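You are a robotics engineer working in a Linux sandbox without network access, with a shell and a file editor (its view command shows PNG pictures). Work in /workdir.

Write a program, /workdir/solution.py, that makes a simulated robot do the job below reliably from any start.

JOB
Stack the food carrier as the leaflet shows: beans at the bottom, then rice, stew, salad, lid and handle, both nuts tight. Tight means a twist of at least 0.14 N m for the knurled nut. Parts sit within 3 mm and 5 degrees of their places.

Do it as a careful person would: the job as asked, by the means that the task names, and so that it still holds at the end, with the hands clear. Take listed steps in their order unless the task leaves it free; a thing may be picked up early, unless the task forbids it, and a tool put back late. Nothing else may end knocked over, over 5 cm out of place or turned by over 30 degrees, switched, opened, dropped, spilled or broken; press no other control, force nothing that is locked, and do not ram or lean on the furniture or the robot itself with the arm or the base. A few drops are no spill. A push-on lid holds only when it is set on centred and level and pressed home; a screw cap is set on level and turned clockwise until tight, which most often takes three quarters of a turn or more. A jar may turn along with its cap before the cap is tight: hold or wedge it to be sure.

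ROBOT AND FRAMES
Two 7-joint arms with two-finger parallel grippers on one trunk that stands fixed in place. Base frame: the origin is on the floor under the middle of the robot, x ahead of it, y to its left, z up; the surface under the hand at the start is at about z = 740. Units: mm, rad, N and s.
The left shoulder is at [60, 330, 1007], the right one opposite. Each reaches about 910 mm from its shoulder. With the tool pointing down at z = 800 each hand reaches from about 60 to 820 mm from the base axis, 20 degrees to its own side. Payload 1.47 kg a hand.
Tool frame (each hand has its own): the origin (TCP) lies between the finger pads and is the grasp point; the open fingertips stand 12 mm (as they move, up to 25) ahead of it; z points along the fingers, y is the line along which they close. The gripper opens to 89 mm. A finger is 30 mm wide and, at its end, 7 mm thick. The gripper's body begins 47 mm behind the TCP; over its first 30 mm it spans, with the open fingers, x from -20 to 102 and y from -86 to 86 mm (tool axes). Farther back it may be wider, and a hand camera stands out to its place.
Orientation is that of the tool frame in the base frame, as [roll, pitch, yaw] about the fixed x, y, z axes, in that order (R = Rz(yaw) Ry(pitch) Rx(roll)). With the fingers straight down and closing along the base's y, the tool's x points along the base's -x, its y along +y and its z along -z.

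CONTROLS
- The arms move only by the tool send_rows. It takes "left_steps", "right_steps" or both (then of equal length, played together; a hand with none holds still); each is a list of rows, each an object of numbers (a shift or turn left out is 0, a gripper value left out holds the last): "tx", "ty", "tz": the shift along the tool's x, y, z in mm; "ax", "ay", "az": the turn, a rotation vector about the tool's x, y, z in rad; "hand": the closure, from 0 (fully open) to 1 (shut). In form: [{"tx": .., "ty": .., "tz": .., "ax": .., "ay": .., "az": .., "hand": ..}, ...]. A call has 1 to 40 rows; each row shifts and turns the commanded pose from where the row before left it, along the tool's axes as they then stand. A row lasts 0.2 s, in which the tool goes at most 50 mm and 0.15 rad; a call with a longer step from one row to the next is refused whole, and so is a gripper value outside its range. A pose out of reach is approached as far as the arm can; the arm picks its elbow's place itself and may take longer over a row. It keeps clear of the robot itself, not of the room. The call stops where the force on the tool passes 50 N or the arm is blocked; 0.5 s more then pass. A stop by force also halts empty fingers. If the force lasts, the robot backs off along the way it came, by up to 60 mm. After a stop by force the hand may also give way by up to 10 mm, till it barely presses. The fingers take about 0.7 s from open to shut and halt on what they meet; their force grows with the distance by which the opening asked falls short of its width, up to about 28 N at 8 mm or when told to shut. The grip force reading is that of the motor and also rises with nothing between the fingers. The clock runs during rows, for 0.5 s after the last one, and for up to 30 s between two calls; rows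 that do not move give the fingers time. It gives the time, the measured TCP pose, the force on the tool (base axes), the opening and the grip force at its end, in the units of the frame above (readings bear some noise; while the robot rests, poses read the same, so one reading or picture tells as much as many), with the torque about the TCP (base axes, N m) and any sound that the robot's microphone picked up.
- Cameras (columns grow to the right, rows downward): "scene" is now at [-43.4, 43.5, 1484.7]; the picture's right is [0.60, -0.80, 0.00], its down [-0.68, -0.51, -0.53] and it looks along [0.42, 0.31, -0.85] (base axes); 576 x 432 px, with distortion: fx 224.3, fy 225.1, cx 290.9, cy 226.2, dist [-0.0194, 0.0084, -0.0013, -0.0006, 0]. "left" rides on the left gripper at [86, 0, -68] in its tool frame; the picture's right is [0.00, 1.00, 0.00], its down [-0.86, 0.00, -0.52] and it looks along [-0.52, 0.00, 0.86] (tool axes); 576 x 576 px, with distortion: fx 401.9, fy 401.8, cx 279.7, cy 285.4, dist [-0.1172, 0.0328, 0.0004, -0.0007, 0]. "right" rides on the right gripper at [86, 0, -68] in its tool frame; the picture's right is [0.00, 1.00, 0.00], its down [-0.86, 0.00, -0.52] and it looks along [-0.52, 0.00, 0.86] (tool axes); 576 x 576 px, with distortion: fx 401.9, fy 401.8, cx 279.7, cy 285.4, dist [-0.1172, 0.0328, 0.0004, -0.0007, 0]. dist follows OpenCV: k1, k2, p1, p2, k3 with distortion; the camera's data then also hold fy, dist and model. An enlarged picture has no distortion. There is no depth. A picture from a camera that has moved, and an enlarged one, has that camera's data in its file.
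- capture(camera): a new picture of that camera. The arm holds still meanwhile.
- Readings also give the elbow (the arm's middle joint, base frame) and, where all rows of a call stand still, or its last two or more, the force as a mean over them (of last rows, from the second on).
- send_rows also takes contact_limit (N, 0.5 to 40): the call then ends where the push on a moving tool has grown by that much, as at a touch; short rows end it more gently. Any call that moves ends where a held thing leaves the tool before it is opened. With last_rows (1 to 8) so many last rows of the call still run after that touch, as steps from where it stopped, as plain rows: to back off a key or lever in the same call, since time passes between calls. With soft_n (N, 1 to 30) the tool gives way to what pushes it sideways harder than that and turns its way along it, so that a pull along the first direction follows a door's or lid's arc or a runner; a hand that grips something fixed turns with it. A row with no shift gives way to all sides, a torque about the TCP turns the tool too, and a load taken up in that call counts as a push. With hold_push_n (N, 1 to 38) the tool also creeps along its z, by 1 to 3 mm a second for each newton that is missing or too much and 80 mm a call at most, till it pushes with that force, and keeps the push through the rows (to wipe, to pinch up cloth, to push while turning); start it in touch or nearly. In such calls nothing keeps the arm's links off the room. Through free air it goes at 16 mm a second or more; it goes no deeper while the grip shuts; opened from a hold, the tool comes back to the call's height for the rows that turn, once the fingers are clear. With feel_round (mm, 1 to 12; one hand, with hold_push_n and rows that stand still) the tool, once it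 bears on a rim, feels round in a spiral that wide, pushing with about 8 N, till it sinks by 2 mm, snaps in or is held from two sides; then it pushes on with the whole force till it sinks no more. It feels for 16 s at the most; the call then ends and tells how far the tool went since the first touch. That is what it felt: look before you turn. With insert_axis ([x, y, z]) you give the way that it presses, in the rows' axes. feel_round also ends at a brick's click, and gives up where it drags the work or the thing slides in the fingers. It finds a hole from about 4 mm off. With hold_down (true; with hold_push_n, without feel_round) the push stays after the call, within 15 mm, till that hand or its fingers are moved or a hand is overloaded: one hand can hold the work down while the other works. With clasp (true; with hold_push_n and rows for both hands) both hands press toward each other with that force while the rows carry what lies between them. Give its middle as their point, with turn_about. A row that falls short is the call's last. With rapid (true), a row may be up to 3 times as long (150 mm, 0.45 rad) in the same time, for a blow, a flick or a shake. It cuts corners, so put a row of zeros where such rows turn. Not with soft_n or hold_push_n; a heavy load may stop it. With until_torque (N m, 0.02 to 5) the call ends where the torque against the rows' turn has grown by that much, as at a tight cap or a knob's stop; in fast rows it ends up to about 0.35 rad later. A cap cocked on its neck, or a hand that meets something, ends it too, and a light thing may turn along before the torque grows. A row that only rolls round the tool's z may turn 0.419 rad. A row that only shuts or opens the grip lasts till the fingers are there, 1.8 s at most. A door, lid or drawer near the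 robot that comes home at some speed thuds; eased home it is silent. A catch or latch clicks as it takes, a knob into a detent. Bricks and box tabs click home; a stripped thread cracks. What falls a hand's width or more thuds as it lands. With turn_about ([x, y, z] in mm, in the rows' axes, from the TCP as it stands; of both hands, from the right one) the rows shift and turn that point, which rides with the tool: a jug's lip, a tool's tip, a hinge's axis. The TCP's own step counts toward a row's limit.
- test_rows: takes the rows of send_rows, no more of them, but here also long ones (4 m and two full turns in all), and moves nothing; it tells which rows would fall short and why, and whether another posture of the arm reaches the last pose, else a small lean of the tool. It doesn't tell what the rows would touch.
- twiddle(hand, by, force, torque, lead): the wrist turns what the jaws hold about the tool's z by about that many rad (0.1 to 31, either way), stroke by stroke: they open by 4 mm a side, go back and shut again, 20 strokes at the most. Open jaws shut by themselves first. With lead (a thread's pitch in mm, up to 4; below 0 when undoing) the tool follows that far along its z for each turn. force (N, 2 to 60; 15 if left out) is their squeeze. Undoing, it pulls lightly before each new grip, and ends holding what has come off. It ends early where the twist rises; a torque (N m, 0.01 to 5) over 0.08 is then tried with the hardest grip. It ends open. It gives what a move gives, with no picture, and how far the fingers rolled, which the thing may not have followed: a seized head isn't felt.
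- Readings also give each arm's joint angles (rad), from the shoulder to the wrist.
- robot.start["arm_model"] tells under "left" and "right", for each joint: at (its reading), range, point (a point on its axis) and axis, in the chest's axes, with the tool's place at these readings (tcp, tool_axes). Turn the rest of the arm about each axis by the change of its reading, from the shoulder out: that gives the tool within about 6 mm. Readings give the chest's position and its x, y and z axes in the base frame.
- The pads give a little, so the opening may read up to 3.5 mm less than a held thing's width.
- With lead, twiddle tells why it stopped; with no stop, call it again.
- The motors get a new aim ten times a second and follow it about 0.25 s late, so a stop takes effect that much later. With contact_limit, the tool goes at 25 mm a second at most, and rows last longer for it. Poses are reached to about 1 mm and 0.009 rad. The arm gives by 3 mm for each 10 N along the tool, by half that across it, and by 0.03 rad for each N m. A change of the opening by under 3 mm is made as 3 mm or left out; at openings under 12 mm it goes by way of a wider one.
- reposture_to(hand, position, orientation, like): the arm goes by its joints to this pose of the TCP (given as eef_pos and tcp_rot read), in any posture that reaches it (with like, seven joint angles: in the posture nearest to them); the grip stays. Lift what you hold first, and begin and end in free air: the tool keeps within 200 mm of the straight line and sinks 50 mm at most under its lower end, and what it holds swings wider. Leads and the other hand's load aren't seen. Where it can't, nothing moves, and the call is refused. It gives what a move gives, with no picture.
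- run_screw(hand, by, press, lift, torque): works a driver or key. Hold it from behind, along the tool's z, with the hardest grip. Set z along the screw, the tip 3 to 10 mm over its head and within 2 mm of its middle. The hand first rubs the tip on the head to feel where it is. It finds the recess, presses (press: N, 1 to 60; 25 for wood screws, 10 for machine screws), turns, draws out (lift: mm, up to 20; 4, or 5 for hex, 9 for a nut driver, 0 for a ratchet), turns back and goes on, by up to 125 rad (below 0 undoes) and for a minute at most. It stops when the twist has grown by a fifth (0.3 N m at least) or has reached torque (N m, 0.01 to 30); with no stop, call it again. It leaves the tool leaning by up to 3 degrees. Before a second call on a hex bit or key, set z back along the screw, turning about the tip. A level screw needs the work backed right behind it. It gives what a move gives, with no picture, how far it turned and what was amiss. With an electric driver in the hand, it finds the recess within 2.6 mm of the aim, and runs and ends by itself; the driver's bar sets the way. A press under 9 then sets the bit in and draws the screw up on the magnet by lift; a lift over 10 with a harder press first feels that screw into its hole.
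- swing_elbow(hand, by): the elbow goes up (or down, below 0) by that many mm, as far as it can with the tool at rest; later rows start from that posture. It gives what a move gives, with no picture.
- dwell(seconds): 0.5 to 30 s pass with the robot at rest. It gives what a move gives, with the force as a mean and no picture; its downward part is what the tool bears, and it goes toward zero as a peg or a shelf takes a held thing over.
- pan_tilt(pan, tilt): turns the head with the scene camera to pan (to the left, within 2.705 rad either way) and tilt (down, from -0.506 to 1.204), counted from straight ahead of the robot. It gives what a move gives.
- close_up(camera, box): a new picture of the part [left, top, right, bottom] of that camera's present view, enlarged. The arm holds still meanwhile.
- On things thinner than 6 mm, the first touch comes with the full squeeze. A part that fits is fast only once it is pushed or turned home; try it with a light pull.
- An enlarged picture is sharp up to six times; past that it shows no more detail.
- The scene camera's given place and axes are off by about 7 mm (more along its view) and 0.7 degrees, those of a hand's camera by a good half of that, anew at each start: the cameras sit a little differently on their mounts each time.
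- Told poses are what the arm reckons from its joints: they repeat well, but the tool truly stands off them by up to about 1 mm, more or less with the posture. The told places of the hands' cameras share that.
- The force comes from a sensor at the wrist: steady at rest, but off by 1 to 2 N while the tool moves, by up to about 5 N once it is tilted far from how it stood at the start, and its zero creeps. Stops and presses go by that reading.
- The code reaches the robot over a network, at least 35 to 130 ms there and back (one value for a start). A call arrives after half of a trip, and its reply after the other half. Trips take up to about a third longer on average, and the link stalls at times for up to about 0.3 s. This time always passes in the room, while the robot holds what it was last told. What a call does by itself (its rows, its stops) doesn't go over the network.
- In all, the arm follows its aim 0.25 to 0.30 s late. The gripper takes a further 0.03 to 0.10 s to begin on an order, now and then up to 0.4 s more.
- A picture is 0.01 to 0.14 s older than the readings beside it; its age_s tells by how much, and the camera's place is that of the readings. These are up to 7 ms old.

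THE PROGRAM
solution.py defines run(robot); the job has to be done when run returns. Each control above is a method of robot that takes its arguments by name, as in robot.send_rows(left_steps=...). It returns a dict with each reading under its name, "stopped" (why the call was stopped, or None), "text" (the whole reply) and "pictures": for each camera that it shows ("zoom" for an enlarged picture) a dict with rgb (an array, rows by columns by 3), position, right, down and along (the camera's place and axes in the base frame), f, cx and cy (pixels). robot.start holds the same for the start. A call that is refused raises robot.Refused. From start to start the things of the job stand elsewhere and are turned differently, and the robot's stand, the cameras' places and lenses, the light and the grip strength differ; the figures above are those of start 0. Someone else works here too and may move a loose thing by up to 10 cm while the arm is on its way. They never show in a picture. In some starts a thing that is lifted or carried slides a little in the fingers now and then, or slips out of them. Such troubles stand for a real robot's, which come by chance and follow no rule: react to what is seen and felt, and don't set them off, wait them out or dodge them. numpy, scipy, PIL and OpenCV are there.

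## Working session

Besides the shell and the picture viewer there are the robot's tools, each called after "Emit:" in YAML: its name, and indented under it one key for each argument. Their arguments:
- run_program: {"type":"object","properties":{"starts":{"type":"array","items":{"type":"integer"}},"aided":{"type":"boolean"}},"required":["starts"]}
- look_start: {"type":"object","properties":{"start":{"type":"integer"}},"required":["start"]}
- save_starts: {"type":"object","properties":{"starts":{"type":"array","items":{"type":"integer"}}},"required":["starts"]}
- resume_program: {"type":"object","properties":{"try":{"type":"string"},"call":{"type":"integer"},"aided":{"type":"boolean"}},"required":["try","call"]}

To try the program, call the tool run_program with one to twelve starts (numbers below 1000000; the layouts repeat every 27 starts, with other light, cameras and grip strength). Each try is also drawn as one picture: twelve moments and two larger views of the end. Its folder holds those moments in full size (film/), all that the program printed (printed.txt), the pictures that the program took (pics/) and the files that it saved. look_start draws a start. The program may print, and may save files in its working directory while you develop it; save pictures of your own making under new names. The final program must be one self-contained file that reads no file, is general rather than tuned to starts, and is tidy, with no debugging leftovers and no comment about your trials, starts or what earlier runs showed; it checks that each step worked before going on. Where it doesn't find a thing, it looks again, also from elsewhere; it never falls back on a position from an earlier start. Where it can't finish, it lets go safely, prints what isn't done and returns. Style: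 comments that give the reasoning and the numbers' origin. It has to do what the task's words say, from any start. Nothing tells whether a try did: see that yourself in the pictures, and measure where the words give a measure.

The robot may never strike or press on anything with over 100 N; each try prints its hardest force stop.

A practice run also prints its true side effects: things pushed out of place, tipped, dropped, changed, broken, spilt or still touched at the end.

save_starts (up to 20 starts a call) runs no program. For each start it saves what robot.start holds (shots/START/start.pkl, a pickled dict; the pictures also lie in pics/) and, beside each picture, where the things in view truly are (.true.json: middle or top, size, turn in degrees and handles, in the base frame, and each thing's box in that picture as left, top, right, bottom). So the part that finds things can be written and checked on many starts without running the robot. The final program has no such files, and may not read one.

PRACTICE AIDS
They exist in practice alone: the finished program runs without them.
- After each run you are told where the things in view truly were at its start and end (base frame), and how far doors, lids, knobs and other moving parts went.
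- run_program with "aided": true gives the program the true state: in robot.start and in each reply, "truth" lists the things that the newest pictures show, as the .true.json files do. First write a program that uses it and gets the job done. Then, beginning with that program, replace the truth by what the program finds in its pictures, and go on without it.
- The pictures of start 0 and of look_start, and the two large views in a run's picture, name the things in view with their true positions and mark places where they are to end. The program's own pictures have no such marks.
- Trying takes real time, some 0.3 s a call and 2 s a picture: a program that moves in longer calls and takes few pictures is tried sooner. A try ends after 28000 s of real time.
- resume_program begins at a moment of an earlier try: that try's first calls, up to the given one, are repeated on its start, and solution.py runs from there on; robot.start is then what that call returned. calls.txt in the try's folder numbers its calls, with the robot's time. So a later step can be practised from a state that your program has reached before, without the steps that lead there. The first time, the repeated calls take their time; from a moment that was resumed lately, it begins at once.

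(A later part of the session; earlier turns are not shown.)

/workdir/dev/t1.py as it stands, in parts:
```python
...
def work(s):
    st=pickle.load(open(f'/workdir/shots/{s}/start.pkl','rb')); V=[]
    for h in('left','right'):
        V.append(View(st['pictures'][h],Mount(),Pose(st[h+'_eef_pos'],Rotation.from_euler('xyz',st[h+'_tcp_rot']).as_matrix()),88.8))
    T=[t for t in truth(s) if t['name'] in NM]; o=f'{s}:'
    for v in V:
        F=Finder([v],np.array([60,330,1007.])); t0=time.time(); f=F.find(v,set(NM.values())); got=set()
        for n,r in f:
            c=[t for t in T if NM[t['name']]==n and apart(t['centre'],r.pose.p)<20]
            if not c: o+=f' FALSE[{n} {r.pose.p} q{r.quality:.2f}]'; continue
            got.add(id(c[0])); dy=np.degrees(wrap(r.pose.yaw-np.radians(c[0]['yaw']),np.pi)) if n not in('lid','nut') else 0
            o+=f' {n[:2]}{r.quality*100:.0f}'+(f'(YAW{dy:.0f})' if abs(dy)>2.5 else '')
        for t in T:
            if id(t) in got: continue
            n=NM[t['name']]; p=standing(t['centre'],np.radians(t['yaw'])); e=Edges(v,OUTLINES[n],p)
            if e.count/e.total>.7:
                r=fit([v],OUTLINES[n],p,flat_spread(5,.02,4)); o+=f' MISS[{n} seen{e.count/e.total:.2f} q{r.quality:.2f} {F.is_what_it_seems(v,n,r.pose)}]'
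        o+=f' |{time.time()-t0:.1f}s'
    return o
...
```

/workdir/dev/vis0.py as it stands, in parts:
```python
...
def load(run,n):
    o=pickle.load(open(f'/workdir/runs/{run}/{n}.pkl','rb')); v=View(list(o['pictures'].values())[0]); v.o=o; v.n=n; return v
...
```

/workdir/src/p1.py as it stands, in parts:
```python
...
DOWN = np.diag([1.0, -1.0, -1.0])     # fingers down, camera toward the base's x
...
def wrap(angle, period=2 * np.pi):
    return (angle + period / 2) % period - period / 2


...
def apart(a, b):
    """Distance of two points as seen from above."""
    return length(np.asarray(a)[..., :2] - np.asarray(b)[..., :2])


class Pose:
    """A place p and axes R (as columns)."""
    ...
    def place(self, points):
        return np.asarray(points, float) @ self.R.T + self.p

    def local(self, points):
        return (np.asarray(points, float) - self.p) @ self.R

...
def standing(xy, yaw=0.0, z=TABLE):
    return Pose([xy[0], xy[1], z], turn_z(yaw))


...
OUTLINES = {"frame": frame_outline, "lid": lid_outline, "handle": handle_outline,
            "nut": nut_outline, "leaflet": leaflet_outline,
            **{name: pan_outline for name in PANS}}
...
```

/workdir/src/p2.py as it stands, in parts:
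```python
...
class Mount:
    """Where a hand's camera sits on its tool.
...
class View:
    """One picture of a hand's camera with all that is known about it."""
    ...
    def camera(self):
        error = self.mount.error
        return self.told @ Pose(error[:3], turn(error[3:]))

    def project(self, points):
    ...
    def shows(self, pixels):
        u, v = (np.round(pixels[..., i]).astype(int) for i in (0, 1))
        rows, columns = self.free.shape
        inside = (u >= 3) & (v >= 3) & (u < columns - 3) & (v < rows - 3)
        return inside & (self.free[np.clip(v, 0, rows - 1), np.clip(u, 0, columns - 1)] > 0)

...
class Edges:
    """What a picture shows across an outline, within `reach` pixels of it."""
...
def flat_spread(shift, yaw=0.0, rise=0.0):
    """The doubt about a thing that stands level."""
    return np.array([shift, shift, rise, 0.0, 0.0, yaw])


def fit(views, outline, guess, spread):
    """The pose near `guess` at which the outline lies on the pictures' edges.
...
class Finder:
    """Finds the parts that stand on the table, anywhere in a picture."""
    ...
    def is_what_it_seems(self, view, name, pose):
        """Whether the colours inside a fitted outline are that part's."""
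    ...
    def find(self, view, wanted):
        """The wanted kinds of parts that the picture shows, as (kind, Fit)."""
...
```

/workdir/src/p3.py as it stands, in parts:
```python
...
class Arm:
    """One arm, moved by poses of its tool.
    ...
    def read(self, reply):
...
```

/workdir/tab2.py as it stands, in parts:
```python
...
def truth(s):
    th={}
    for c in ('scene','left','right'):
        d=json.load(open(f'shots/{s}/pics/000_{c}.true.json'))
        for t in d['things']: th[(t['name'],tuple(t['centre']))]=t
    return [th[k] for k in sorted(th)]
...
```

Emit:
run_program:
  starts: [0,1,2,3,4,5,6,7,8,9,10,11]
  aided: true

```text
start 0: the program ran to its end; ended at 27 s after 15 calls; force stops 0; side effects: none; picture: runs/010_start0/film.png
truly, at the start (base frame, mm): carrier frame middle [669.0, 446.0, 843.0], turned -78.0 degrees; black bean pan middle [467.0, 199.0, 763.0], turned 95.0 degrees; white rice pan middle [668.0, 672.0, 763.0], turned -77.0 degrees; red stew pan middle [485.0, 685.0, 763.0], turned -89.0 degrees; green salad pan middle [657.0, 195.0, 763.0], turned -102.0 degrees; carrying handle middle [520.0, 471.0, 764.0], turned 98.0 degrees; knurled nut middle [566.0, 64.0, 748.0], turned -106.0 degrees; knurled nut middle [640.0, 27.0, 748.0], turned -41.0 degrees; food carrier leaflet middle [858.0, 430.0, 873.0], turned -90.0 degrees
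truly, at the end (base frame, mm): carrier frame middle [669.0, 446.0, 843.0], turned -78.0 degrees; black bean pan middle [467.0, 199.0, 763.0], turned 95.0 degrees; white rice pan middle [668.0, 672.0, 763.0], turned -77.0 degrees; red stew pan middle [485.0, 685.0, 763.0], turned -89.0 degrees; green salad pan middle [657.0, 195.0, 763.0], turned -102.0 degrees; carrying handle middle [520.0, 471.0, 764.0], turned 98.0 degrees; knurled nut middle [566.0, 64.0, 748.0], turned -106.0 degrees; knurled nut middle [640.0, 27.0, 748.0], turned -41.0 degrees; food carrier leaflet middle [858.0, 430.0, 873.0], turned -90.0 degrees; washing-up liquid middle [1050.0, 420.0, 1012.0], turned 90.0 degrees
right [ 338.5 -302.3 1100.5] 2.122 2.2901849537889216
s [ 484.5  725.8 1120.3] roll 0.0 J7 -0.014 slack 158
s [ 634.3  417.  1120.3] roll -0.0 J7 -0.042 slack 159
s [ 583.5   77.7 1119.4] roll 0.0 J7 -0.084 slack 158
r [ 639.3  440.8 1009.5] roll -2.0 J7 -1.798 slack 70
r [ 639.7  441.2 1010.4] roll -0.0 J7 0.105 slack 69
r [ 639.7  441.2 1010.7] roll 2.0 J7 2.035 slack 69

start 1: the program ran to its end; ended at 26 s after 15 calls; force stops 0; side effects: none; picture: runs/010_start1/film.png
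truly, at the start (base frame, mm): carrier frame middle [589.0, 483.0, 843.0], turned -84.0 degrees; black bean pan middle [451.0, 183.0, 763.0], turned -79.0 degrees; white rice pan middle [614.0, 708.0, 763.0], turned -92.0 degrees; red stew pan middle [430.0, 711.0, 763.0], turned 123.0 degrees; green salad pan middle [634.0, 28.0, 763.0], turned 85.0 degrees; carrier lid middle [618.0, 933.0, 751.0], turned 154.0 degrees; carrying handle middle [459.0, 466.0, 764.0], turned -108.0 degrees; knurled nut middle [562.0, 344.0, 748.0], turned 22.0 degrees; knurled nut middle [630.0, 208.0, 748.0], turned 104.0 degrees
truly, at the end (base frame, mm): carrier frame middle [589.0, 483.0, 843.0], turned -84.0 degrees; black bean pan middle [451.0, 183.0, 763.0], turned -79.0 degrees; white rice pan middle [614.0, 708.0, 763.0], turned -92.0 degrees; red stew pan middle [430.0, 711.0, 763.0], turned 123.0 degrees; green salad pan middle [634.0, 28.0, 763.0], turned 85.0 degrees; carrier lid middle [618.0, 933.0, 751.0], turned 154.0 degrees; carrying handle middle [459.0, 466.0, 764.0], turned -108.0 degrees; knurled nut middle [562.0, 344.0, 748.0], turned 22.0 degrees; knurled nut middle [630.0, 208.0, 748.0], turned 104.0 degrees; food carrier leaflet middle [807.0, 488.0, 873.0], turned -88.0 degrees; washing-up liquid middle [1000.0, 470.0, 1012.0], turned 90.0 degrees
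right [ 338.8 -302.6 1099.9] 2.159 2.3163921084553163
s [ 485.1  725.9 1120.2] roll 0.0 J7 0.002 slack 160
s [ 634.4  416.7 1119.7] roll 0.0 J7 -0.017 slack 159
s [ 583.1   77.9 1119.1] roll 0.0 J7 -0.04 slack 160
r [ 560.4  475.3 1009.9] roll -2.0 J7 -1.974 slack 131
r [ 560.6  475.2 1010.3] roll 0.0 J7 0.01 slack 130
r [ 560.6  475.2 1010.4] roll 2.0 J7 2.004 slack 130

start 2: the program ran to its end; ended at 26 s after 15 calls; force stops 0; side effects: none; picture: runs/010_start2/film.png
truly, at the start (base frame, mm): carrier frame middle [539.0, 533.0, 843.0], turned 17.0 degrees; black bean pan middle [425.0, 303.0, 763.0], turned -92.0 degrees; white rice pan middle [561.0, 736.0, 763.0], turned -101.0 degrees; red stew pan middle [385.0, 728.0, 763.0], turned -96.0 degrees; green salad pan middle [575.0, 314.0, 763.0], turned -89.0 degrees; carrier lid middle [563.0, 971.0, 751.0], turned -49.0 degrees; carrying handle middle [362.0, 513.0, 764.0], turned 99.0 degrees; knurled nut middle [375.0, 178.0, 748.0], turned -27.0 degrees; knurled nut middle [583.0, 84.0, 748.0], turned 111.0 degrees
truly, at the end (base frame, mm): carrier frame middle [539.0, 533.0, 843.0], turned 17.0 degrees; black bean pan middle [425.0, 303.0, 763.0], turned -92.0 degrees; white rice pan middle [561.0, 736.0, 763.0], turned -101.0 degrees; red stew pan middle [385.0, 728.0, 763.0], turned -96.0 degrees; green salad pan middle [575.0, 314.0, 763.0], turned -89.0 degrees; carrying handle middle [362.0, 513.0, 764.0], turned 99.0 degrees; knurled nut middle [375.0, 178.0, 748.0], turned -27.0 degrees; knurled nut middle [583.0, 84.0, 748.0], turned 111.0 degrees; food carrier leaflet middle [763.0, 557.0, 873.0], turned -90.0 degrees; washing-up liquid middle [950.0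, 520.0, 1012.0], turned 90.0 degrees
right [ 338.2 -303.  1099.7] 2.079 2.256465520013567
s [ 484.6  725.8 1120.1] roll 0.0 J7 0.014 slack 158
s [ 633.9  416.  1119.3] roll 0.0 J7 0.0 slack 158
s [ 582.7   76.8 1119.4] roll -0.0 J7 -0.024 slack 159
r [ 511.1  520.9 1009.4] roll -2.0 J7 -2.002 slack 157
r [ 511.1  521.1 1009.6] roll 0.0 J7 -0.003 slack 158
r [ 510.7  521.5 1010. ] roll 2.0 J7 1.991 slack 158

start 3: the program ran to its end; ended at 26 s after 15 calls; force stops 0; side effects: none; picture: runs/010_start3/film.png
truly, at the start (base frame, mm): carrier frame middle [660.0, 397.0, 843.0], turned -83.0 degrees; black bean pan middle [543.0, 154.0, 763.0], turned -173.0 degrees; white rice pan middle [711.0, 623.0, 763.0], turned -87.0 degrees; red stew pan middle [533.0, 642.0, 763.0], turned -87.0 degrees; green salad pan middle [716.0, 173.0, 763.0], turned 96.0 degrees; carrier lid middle [646.0, 839.0, 751.0], turned 40.0 degrees; carrying handle middle [518.0, 335.0, 764.0], turned 62.0 degrees; knurled nut middle [552.0, 17.0, 748.0], turned -107.0 degrees; knurled nut middle [777.0, 5.0, 748.0], turned -112.0 degrees
truly, at the end (base frame, mm): carrier frame middle [660.0, 397.0, 843.0], turned -83.0 degrees; black bean pan middle [543.0, 154.0, 763.0], turned -173.0 degrees; white rice pan middle [711.0, 623.0, 763.0], turned -87.0 degrees; red stew pan middle [533.0, 642.0, 763.0], turned -87.0 degrees; green salad pan middle [716.0, 173.0, 763.0], turned 96.0 degrees; carrying handle middle [518.0, 335.0, 764.0], turned 62.0 degrees; knurled nut middle [552.0, 17.0, 748.0], turned -107.0 degrees; knurled nut middle [777.0, 5.0, 748.0], turned -112.0 degrees; food carrier leaflet middle [908.0, 380.0, 873.0], turned -90.0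 degrees
right [ 338.2 -303.3 1099.9] 2.428 2.4640630002451696
s [ 483.4  726.2 1119.2] roll -0.0 J7 -0.003 slack 159
s [ 633.5  416.3 1119.5] roll 0.0 J7 -0.005 slack 158
s [ 581.4   77.5 1120.4] roll 0.0 J7 -0.023 slack 160
r [ 630.1  393.8 1009.2] roll -1.99 J7 -1.923 slack 84
r [ 630.2  393.6 1010. ] roll 0.0 J7 0.017 slack 85
r [ 630.   393.7 1009.6] roll 2.0 J7 1.965 slack 85

start 4: the program ran to its end; ended at 25 s after 15 calls; force stops 0; side effects: none; picture: runs/010_start4/film.png
truly, at the start (base frame, mm): carrier frame middle [636.0, 413.0, 843.0], turned -99.0 degrees; black bean pan middle [476.0, 188.0, 763.0], turned -85.0 degrees; white rice pan middle [668.0, 658.0, 763.0], turned -87.0 degrees; red stew pan middle [520.0, 675.0, 763.0], turned 86.0 degrees; green salad pan middle [673.0, 205.0, 763.0], turned -100.0 degrees; carrier lid middle [650.0, 873.0, 751.0], turned 25.0 degrees; carrying handle middle [483.0, 402.0, 764.0], turned 49.0 degrees; knurled nut middle [676.0, 63.0, 748.0], turned 18.0 degrees; knurled nut middle [813.0, 8.0, 748.0], turned -130.0 degrees
truly, at the end (base frame, mm): carrier frame middle [636.0, 413.0, 843.0], turned -99.0 degrees; black bean pan middle [476.0, 188.0, 763.0], turned -85.0 degrees; white rice pan middle [668.0, 658.0, 763.0], turned -87.0 degrees; red stew pan middle [520.0, 675.0, 763.0], turned 86.0 degrees; green salad pan middle [673.0, 205.0, 763.0], turned -100.0 degrees; carrying handle middle [483.0, 402.0, 764.0], turned 49.0 degrees; knurled nut middle [676.0, 63.0, 748.0], turned 18.0 degrees; knurled nut middle [813.0, 8.0, 748.0], turned -130.0 degrees; food carrier leaflet middle [859.0, 455.0, 873.0], turned -90.0 degrees; washing-up liquid middle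 [1050.0, 420.0, 1012.0], turned 90.0 degrees
right [ 338.2 -302.6 1100.6] 2.11 2.278866970297207
s [ 484.4  726.  1119.5] roll -0.0 J7 -0.009 slack 159
s [ 633.9  416.1 1119.5] roll 0.0 J7 -0.012 slack 158
s [ 582.2   76.8 1119.8] roll 0.01 J7 -0.042 slack 160
r [ 606.2  408.7 1009.8] roll -2.0 J7 -1.915 slack 102
r [ 606.4  408.2 1010.3] roll 0.0 J7 0.038 slack 102
r [ 606.4  407.7 1009.9] roll 2.0 J7 2.002 slack 102

start 5: the program ran to its end; ended at 27 s after 15 calls; force stops 0; side effects: none; picture: runs/010_start5/film.png
truly, at the start (base frame, mm): carrier frame middle [700.0, 376.0, 843.0], turned -79.0 degrees; black bean pan middle [543.0, 82.0, 763.0], turned 166.0 degrees; white rice pan middle [723.0, 580.0, 763.0], turned -81.0 degrees; red stew pan middle [538.0, 639.0, 763.0], turned -50.0 degrees; green salad pan middle [714.0, 169.0, 763.0], turned -88.0 degrees; carrier lid middle [771.0, 788.0, 751.0], turned 2.0 degrees; carrying handle middle [530.0, 325.0, 764.0], turned -114.0 degrees; knurled nut middle [681.0, -26.0, 748.0], turned 105.0 degrees; knurled nut middle [743.0, -77.0, 748.0], turned -142.0 degrees
truly, at the end (base frame, mm): carrier frame middle [700.0, 376.0, 843.0], turned -79.0 degrees; black bean pan middle [543.0, 82.0, 763.0], turned 166.0 degrees; white rice pan middle [723.0, 580.0, 763.0], turned -81.0 degrees; red stew pan middle [538.0, 639.0, 763.0], turned -50.0 degrees; green salad pan middle [714.0, 169.0, 763.0], turned -88.0 degrees; carrying handle middle [530.0, 325.0, 764.0], turned -114.0 degrees; knurled nut middle [681.0, -26.0, 748.0], turned 105.0 degrees; knurled nut middle [743.0, -77.0, 748.0], turned -142.0 degrees; food carrier leaflet middle [908.0, 380.0, 873.0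], turned -90.0 degrees; washing-up liquid middle [1100.0, 370.0, 1012.0], turned 90.0 degrees
right [ 337.8 -302.3 1100. ] 2.325 2.427976106727778
s [ 484.9  726.  1119.4] roll -0.01 J7 -0.016 slack 158
s [ 634.   416.  1119.8] roll 0.0 J7 -0.019 slack 158
s [ 581.2   77.  1119.8] roll 0.0 J7 -0.049 slack 159
r [ 669.9  373.3 1009.5] roll -2.0 J7 -1.838 slack 50
r [ 670.2  373.5 1009.9] roll -0.0 J7 0.065 slack 50
r [ 670.2  373.  1009.3] roll 2.0 J7 1.986 slack 50

start 6: the program ran to its end; ended at 26 s after 15 calls; force stops 0; side effects: none; picture: runs/010_start6/film.png
truly, at the start (base frame, mm): carrier frame middle [579.0, 486.0, 843.0], turned -42.0 degrees; black bean pan middle [427.0, 140.0, 763.0], turned 106.0 degrees; white rice pan middle [615.0, 694.0, 763.0], turned -87.0 degrees; red stew pan middle [430.0, 723.0, 763.0], turned 113.0 degrees; green salad pan middle [598.0, 217.0, 763.0], turned -89.0 degrees; carrier lid middle [653.0, 901.0, 751.0], turned -66.0 degrees; carrying handle middle [438.0, 496.0, 764.0], turned -94.0 degrees; knurled nut middle [536.0, 84.0, 748.0], turned -8.0 degrees; knurled nut middle [601.0, 54.0, 748.0], turned -141.0 degrees
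truly, at the end (base frame, mm): carrier frame middle [579.0, 486.0, 843.0], turned -42.0 degrees; black bean pan middle [427.0, 140.0, 763.0], turned 106.0 degrees; white rice pan middle [615.0, 694.0, 763.0], turned -87.0 degrees; red stew pan middle [430.0, 723.0, 763.0], turned 113.0 degrees; green salad pan middle [598.0, 217.0, 763.0], turned -89.0 degrees; carrier lid middle [653.0, 901.0, 751.0], turned -66.0 degrees; carrying handle middle [438.0, 496.0, 764.0], turned -94.0 degrees; knurled nut middle [536.0, 84.0, 748.0], turned -8.0 degrees; knurled nut middle [601.0, 54.0, 748.0], turned -141.0 degrees; food carrier leaflet middle [803.0, 491.0, 873.0], turned -89.0 degrees
right [ 338.5 -302.3 1099.6] 2.253 2.387934912092968
s [ 484.7  724.7 1120.2] roll 0.0 J7 -0.003 slack 158
s [ 633.3  416.3 1120. ] roll 0.0 J7 -0.019 slack 159
s [ 582.9   76.9 1119.5] roll 0.0 J7 -0.044 slack 159
r [ 550.7  477.3 1009.4] roll -2.0 J7 -1.977 slack 138
r [ 550.3  476.8 1009.7] roll 0.0 J7 0.01 slack 138
r [ 550.3  477.  1009.6] roll 2.0 J7 2.0 slack 139

start 7: the program ran to its end; ended at 26 s after 15 calls; force stops 0; side effects: none; picture: runs/010_start7/film.png
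truly, at the start (base frame, mm): carrier frame middle [546.0, 496.0, 843.0], turned -88.0 degrees; black bean pan middle [445.0, 256.0, 763.0], turned 171.0 degrees; white rice pan middle [610.0, 695.0, 763.0], turned -90.0 degrees; red stew pan middle [422.0, 805.0, 763.0], turned -117.0 degrees; green salad pan middle [610.0, 265.0, 763.0], turned -90.0 degrees; carrier lid middle [640.0, 915.0, 751.0], turned 123.0 degrees; carrying handle middle [410.0, 449.0, 764.0], turned 60.0 degrees; knurled nut middle [593.0, 128.0, 748.0], turned -33.0 degrees; knurled nut middle [690.0, 20.0, 748.0], turned -120.0 degrees
truly, at the end (base frame, mm): carrier frame middle [546.0, 496.0, 843.0], turned -88.0 degrees; black bean pan middle [445.0, 256.0, 763.0], turned 171.0 degrees; white rice pan middle [610.0, 695.0, 763.0], turned -90.0 degrees; red stew pan middle [422.0, 805.0, 763.0], turned -117.0 degrees; green salad pan middle [610.0, 265.0, 763.0], turned -90.0 degrees; carrier lid middle [640.0, 915.0, 751.0], turned 123.0 degrees; carrying handle middle [410.0, 449.0, 764.0], turned 60.0 degrees; knurled nut middle [593.0, 128.0, 748.0], turned -33.0 degrees; knurled nut middle [690.0, 20.0, 748.0], turned -120.0 degrees; food carrier leaflet middle [799.0, 527.0, 873.0], turned -94.0 degrees
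right [ 337.9 -301.9 1099.5] 2.365 2.4462546208845932
s [ 484.5  725.7 1119.5] roll -0.0 J7 -0.007 slack 159
s [ 633.8  416.6 1119.6] roll -0.0 J7 -0.023 slack 159
s [ 582.2   77.  1119.5] roll 0.01 J7 -0.04 slack 160
r [ 517.6  486.3 1009.4] roll -2.0 J7 -1.993 slack 163
r [ 517.7  486.1 1009.7] roll 0.0 J7 0.005 slack 163
r [ 517.6  486.1 1009.6] roll 2.0 J7 2.005 slack 163

start 8: the program ran to its end; ended at 26 s after 15 calls; force stops 0; side effects: none; picture: runs/010_start8/film.png
truly, at the start (base frame, mm): carrier frame middle [652.0, 371.0, 843.0], turned 93.0 degrees; black bean pan middle [560.0, 146.0, 763.0], turned 89.0 degrees; white rice pan middle [727.0, 577.0, 763.0], turned -96.0 degrees; red stew pan middle [557.0, 636.0, 763.0], turned -82.0 degrees; green salad pan middle [709.0, 174.0, 763.0], turned -84.0 degrees; carrier lid middle [639.0, 830.0, 751.0], turned 45.0 degrees; carrying handle middle [530.0, 386.0, 764.0], turned -99.0 degrees; knurled nut middle [609.0, -37.0, 748.0], turned -144.0 degrees; knurled nut middle [742.0, 51.0, 748.0], turned -90.0 degrees
truly, at the end (base frame, mm): carrier frame middle [652.0, 371.0, 843.0], turned 93.0 degrees; black bean pan middle [560.0, 146.0, 763.0], turned 89.0 degrees; white rice pan middle [727.0, 577.0, 763.0], turned -96.0 degrees; red stew pan middle [557.0, 636.0, 763.0], turned -82.0 degrees; green salad pan middle [709.0, 174.0, 763.0], turned -84.0 degrees; carrying handle middle [530.0, 386.0, 764.0], turned -99.0 degrees; knurled nut middle [609.0, -37.0, 748.0], turned -144.0 degrees; knurled nut middle [742.0, 51.0, 748.0], turned -90.0 degrees; food carrier leaflet middle [914.0, 389.0, 873.0], turned -89.0 degrees
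right [ 337.9 -302.7 1100.6] 2.169 2.319433424413752
s [ 484.9  725.7 1119.6] roll 0.0 J7 -0.002 slack 159
s [ 634.2  416.5 1120.1] roll 0.01 J7 -0.012 slack 158
s [ 582.6   77.  1120.7] roll 0.0 J7 -0.049 slack 158
r [ 621.8  368.6 1010.3] roll -2.0 J7 -1.881 slack 93
r [ 622.6  369.  1010.8] roll -0.0 J7 0.052 slack 92
r [ 622.6  368.7 1010.6] roll 2.01 J7 2.009 slack 93

start 9: the program ran to its end; ended at 26 s after 15 calls; force stops 0; side effects: none; picture: runs/010_start9/film.png
truly, at the start (base frame, mm): carrier frame middle [607.0, 401.0, 843.0], turned 2.0 degrees; black bean pan middle [477.0, 188.0, 763.0], turned -92.0 degrees; white rice pan middle [676.0, 649.0, 763.0], turned -83.0 degrees; red stew pan middle [485.0, 672.0, 763.0], turned -129.0 degrees; green salad pan middle [671.0, 233.0, 763.0], turned -85.0 degrees; carrier lid middle [531.0, 852.0, 751.0], turned 178.0 degrees; carrying handle middle [464.0, 393.0, 764.0], turned 97.0 degrees; knurled nut middle [582.0, 109.0, 748.0], turned -45.0 degrees; knurled nut middle [662.0, -13.0, 748.0], turned 175.0 degrees
truly, at the end (base frame, mm): carrier frame middle [607.0, 401.0, 843.0], turned 2.0 degrees; black bean pan middle [477.0, 188.0, 763.0], turned -92.0 degrees; white rice pan middle [676.0, 649.0, 763.0], turned -83.0 degrees; red stew pan middle [485.0, 672.0, 763.0], turned -129.0 degrees; green salad pan middle [671.0, 233.0, 763.0], turned -85.0 degrees; carrier lid middle [531.0, 852.0, 751.0], turned 178.0 degrees; carrying handle middle [464.0, 393.0, 764.0], turned 97.0 degrees; knurled nut middle [582.0, 109.0, 748.0], turned -45.0 degrees; knurled nut middle [662.0, -13.0, 748.0], turned 175.0 degrees; food carrier leaflet middle [858.0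, 430.0, 873.0], turned -90.0 degrees
right [ 338.3 -302.4 1100.7] 2.098 2.2687902730510965
s [ 485.1  724.6 1119.3] roll 0.0 J7 0.021 slack 160
s [ 633.   415.9 1119.5] roll 0.0 J7 0.009 slack 160
s [ 581.9   76.7 1119.6] roll -0.0 J7 -0.021 slack 159
r [ 576.4  396.6 1009.2] roll -2.0 J7 -2.002 slack 131
r [ 576.9  396.8 1010. ] roll 0.0 J7 -0.014 slack 131
r [ 576.9  396.6 1010.1] roll 2.0 J7 1.974 slack 131

start 10: the program ran to its end; ended at 26 s after 15 calls; force stops 0; side effects: none; picture: runs/010_start10/film.png
truly, at the start (base frame, mm): carrier frame middle [703.0, 447.0, 843.0], turned -75.0 degrees; black bean pan middle [526.0, 191.0, 763.0], turned 101.0 degrees; white rice pan middle [704.0, 657.0, 763.0], turned -86.0 degrees; red stew pan middle [560.0, 796.0, 763.0], turned -90.0 degrees; green salad pan middle [701.0, 213.0, 763.0], turned -92.0 degrees; carrier lid middle [724.0, 849.0, 751.0], turned 133.0 degrees; carrying handle middle [506.0, 474.0, 764.0], turned -74.0 degrees; knurled nut middle [752.0, -11.0, 748.0], turned 130.0 degrees; knurled nut middle [719.0, 80.0, 748.0], turned -130.0 degrees
truly, at the end (base frame, mm): carrier frame middle [703.0, 447.0, 843.0], turned -75.0 degrees; black bean pan middle [526.0, 191.0, 763.0], turned 101.0 degrees; white rice pan middle [704.0, 657.0, 763.0], turned -86.0 degrees; green salad pan middle [701.0, 213.0, 763.0], turned -92.0 degrees; carrying handle middle [506.0, 474.0, 764.0], turned -74.0 degrees; knurled nut middle [752.0, -11.0, 748.0], turned 130.0 degrees; knurled nut middle [719.0, 80.0, 748.0], turned -130.0 degrees; food carrier leaflet middle [899.0, 458.0, 873.0], turned -90.0 degrees; washing-up liquid middle [1100.0, 420.0, 1012.0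], turned 90.0 degrees
right [ 338.3 -301.6 1100. ] 2.356 2.432946645459235
s [ 484.5  725.1 1120.7] roll -0.0 J7 -0.014 slack 158
s [ 633.2  415.7 1120.3] roll 0.0 J7 -0.037 slack 159
s [ 581.7   77.2 1120. ] roll 0.0 J7 -0.075 slack 160
r [ 672.9  440.7 1010. ] roll -2.0 J7 -1.812 slack 39
r [ 673.2  441.4 1010.2] roll -0.0 J7 0.094 slack 39
r [ 673.6  441.1 1010.3] roll 2.0 J7 2.002 slack 39

start 11: the program ran to its end; ended at 26 s after 15 calls; force stops 0; side effects: none; picture: runs/010_start11/film.png
truly, at the start (base frame, mm): carrier frame middle [692.0, 372.0, 843.0], turned -82.0 degrees; black bean pan middle [505.0, 133.0, 763.0], turned 121.0 degrees; white rice pan middle [715.0, 598.0, 763.0], turned -82.0 degrees; red stew pan middle [563.0, 640.0, 763.0], turned -84.0 degrees; green salad pan middle [704.0, 177.0, 763.0], turned -92.0 degrees; carrier lid middle [794.0, 793.0, 751.0], turned -24.0 degrees; carrying handle middle [559.0, 443.0, 764.0], turned -97.0 degrees; knurled nut middle [531.0, -26.0, 748.0], turned -110.0 degrees; knurled nut middle [715.0, 6.0, 748.0], turned 163.0 degrees
truly, at the end (base frame, mm): carrier frame middle [692.0, 372.0, 843.0], turned -82.0 degrees; black bean pan middle [505.0, 133.0, 763.0], turned 121.0 degrees; white rice pan middle [715.0, 598.0, 763.0], turned -82.0 degrees; red stew pan middle [563.0, 640.0, 763.0], turned -84.0 degrees; green salad pan middle [704.0, 177.0, 763.0], turned -92.0 degrees; carrying handle middle [559.0, 443.0, 764.0], turned -97.0 degrees; knurled nut middle [531.0, -26.0, 748.0], turned -110.0 degrees; knurled nut middle [715.0, 6.0, 748.0], turned 163.0 degrees; food carrier leaflet middle [908.0, 380.0, 873.0], turned -90.0 degrees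; washing-up liquid middle [1100.0, 370.0, 1012.0], turned 90.0 degrees
right [ 338.  -302.5 1099.7] 2.342 2.431688103555354
s [ 484.6  725.1 1120.2] roll 0.0 J7 0.023 slack 158
s [ 633.8  415.7 1120.1] roll -0.0 J7 0.0 slack 159
s [ 582.6   76.5 1119.7] roll 0.01 J7 -0.003 slack 159
r [ 661.9  369.8 1009.8] roll -2.0 J7 -1.958 slack 58
r [ 662.2  370.1 1010. ] roll 0.0 J7 -0.035 slack 57
r [ 662.1  369.7 1010.1] roll 2.0 J7 1.892 slack 58
```

```bash
cd /workdir
cat > dev/lib.py <<'E'
import sys,pickle,time,glob,os; sys.path.insert(0,'/workdir')
exec(''.join(open(f).read() for f in sorted(glob.glob('/workdir/src/p*.py'))))
np.set_printoptions(suppress=True,precision=2,linewidth=170)
NM={'black bean pan':'beans','white rice pan':'rice','red stew pan':'stew','green salad pan':'salad','carrier frame':'frame','carrier lid':'lid','carrying handle':'handle','knurled nut':'nut','food carrier leaflet':'leaflet'}
def tpose(t):
    n=NM[t['name']]; return standing(t['centre'],np.radians(t['yaw'])+(np.pi/2 if n=='leaflet' else 0),t['foot_top_z'][0])
def survey(s,run='010'):
    d=pickle.load(open(f'/workdir/runs/{run}_start{s}/survey.pkl','rb')); m=Mount()
    V=[View(x['pic'],m,Pose(x['p'],x['R']),x['opening']) for x in d['shots']]
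    return m,V,[t for t in d['truth'] if t['name'] in NM],d['shoulder']
def draw(view,items,scale=1):
    im=cv2.resize(view.rgb[...,::-1].astype(np.uint8),None,fx=scale,fy=scale,interpolation=cv2.INTER_CUBIC)
    for ol,pose in items:
        px=view.project(pose.place(ol(pose.local(view.camera.p))[:,0]))
        for (u,v),ok in zip(px,view.shows(px)):
            if abs(u)<2000 and abs(v)<2000: cv2.circle(im,(int((u+.5)*scale),int((v+.5)*scale)),1,(0,255,255) if ok else (255,0,255),-1)
    return im
def sheet(ims,cols,name='/workdir/pics/m.png'):
    ims=list(ims)+[ims[0]*0]*(-len(ims)%cols)
    cv2.imwrite(name,np.vstack([np.hstack(ims[i:i+cols]) for i in range(0,len(ims),cols)]))
def pmap(f,xs):
    from multiprocessing import Pool
    cv2.setNumThreads(1)
    with Pool(2) as p:
        for o in p.imap(f,xs): print(o)
E
cat > dev/t2.py <<'E'
exec(open('/workdir/dev/lib.py').read())
ims=[]
for s in (1,7):
    m,V,T,sh=survey(s)
    for v in V[:3]: ims.append(draw(v,[(OUTLINES[NM[t['name']]],tpose(t)) for t in T]))
sheet(ims,3)
def work(s):
    m,V,T,sh=survey(s); F=Finder(V[:3],sh); o=f'{s}:'
    for v in V[:3]:
        f=F.find(v,set(NM.values())-{'leaflet'}); got=set()
        for n,r in f:
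            c=[t for t in T if NM[t['name']]==n and apart(t['centre'],r.pose.p)<20]
            if not c: o+=f' FALSE[{n} {r.pose.p.round()} q{r.quality:.2f}]'; continue
            got.add(id(c[0])); dy=np.degrees(wrap(r.pose.yaw-np.radians(c[0]['yaw']),np.pi)) if n not in('lid','nut') else 0
            o+=f' {n[:2]}{r.quality*100:.0f}'+(f'(YAW{dy:.0f})' if abs(dy)>2.5 else '')
        for t in T:
            n=NM[t['name']]
            if id(t) in got or n=='leaflet': continue
            p=tpose(t); e=Edges(v,OUTLINES[n],p)
            if e.count/e.total>.7:
                r=fit([v],OUTLINES[n],p,flat_spread(5,.02,4)); o+=f' MISS[{n} seen{e.count/e.total:.2f} q{r.quality:.2f} {F.is_what_it_seems(v,n,r.pose)}]'
        o+=' |'
    return o
pmap(work,range(12))
E
OMP_NUM_THREADS=1 python3 dev/t2.py
```

```text
0: st92 ri98 li98 | ri95 sa95 FALSE[frame [666. 689. 740.] q0.57] fr88 ha70 | be98 sa96 nu100 nu100 |
1: st98 ri92 li100 | ri97 fr87 FALSE[frame [609. 728. 739.] q0.62] ha88 FALSE[handle [472. 512. 742.] q0.61] nu91 | be99 sa92 nu80 |
2: st98 ri97 li100 ha91 | be99 sa98 fr96 ha100 | be100 nu100 nu100 |
3: st98 ri99 li100 | ri96 sa98 fr87 ha83 | sa98 be99 nu85 nu98 |
4: st92 ri96 li99 | ri95 sa94 FALSE[frame [672. 669. 739.] q0.56] fr76 ha80 nu98 | be96 sa96 nu97 nu92 |
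5: ri87 st91 li100 | ri87 sa91 fr79 li100 ha69 | be96 sa93 nu92 nu95 |
6: st99 ri98 li100 ha91 | ri98 fr93 FALSE[frame [605. 717. 741.] q0.64] ha96 | be100 sa100 FALSE[frame [599. 231. 741.] q0.60] nu100 nu98 |
7: ri88 st98 li100 ha85 | be96 ri90 sa99 fr82 FALSE[frame [604. 715. 737.] q0.60] FALSE[frame [603. 258. 740.] q0.56] ha88 | be98 nu100 nu100 |
8: ri96 st96 li99 | ri90 sa96 fr87 ha90 | be97 sa99 nu92 nu97 |
9: st94 ri88 li98 | ri89 sa93 FALSE[frame [671. 662. 739.] q0.56] fr88 ha90 | be98 sa96 FALSE[frame [671. 238. 735.] q0.55] nu98 nu100 |
10: st94 ri96 li100 | ri96 sa94 FALSE[frame [703. 679. 738.] q0.58] fr84 ha82 nu98 | sa97 be100 nu98 nu100 |
11: ri98 st99 li100 | ri87 sa92 fr85 ha85 | be98 sa98 nu91 nu86 |
```

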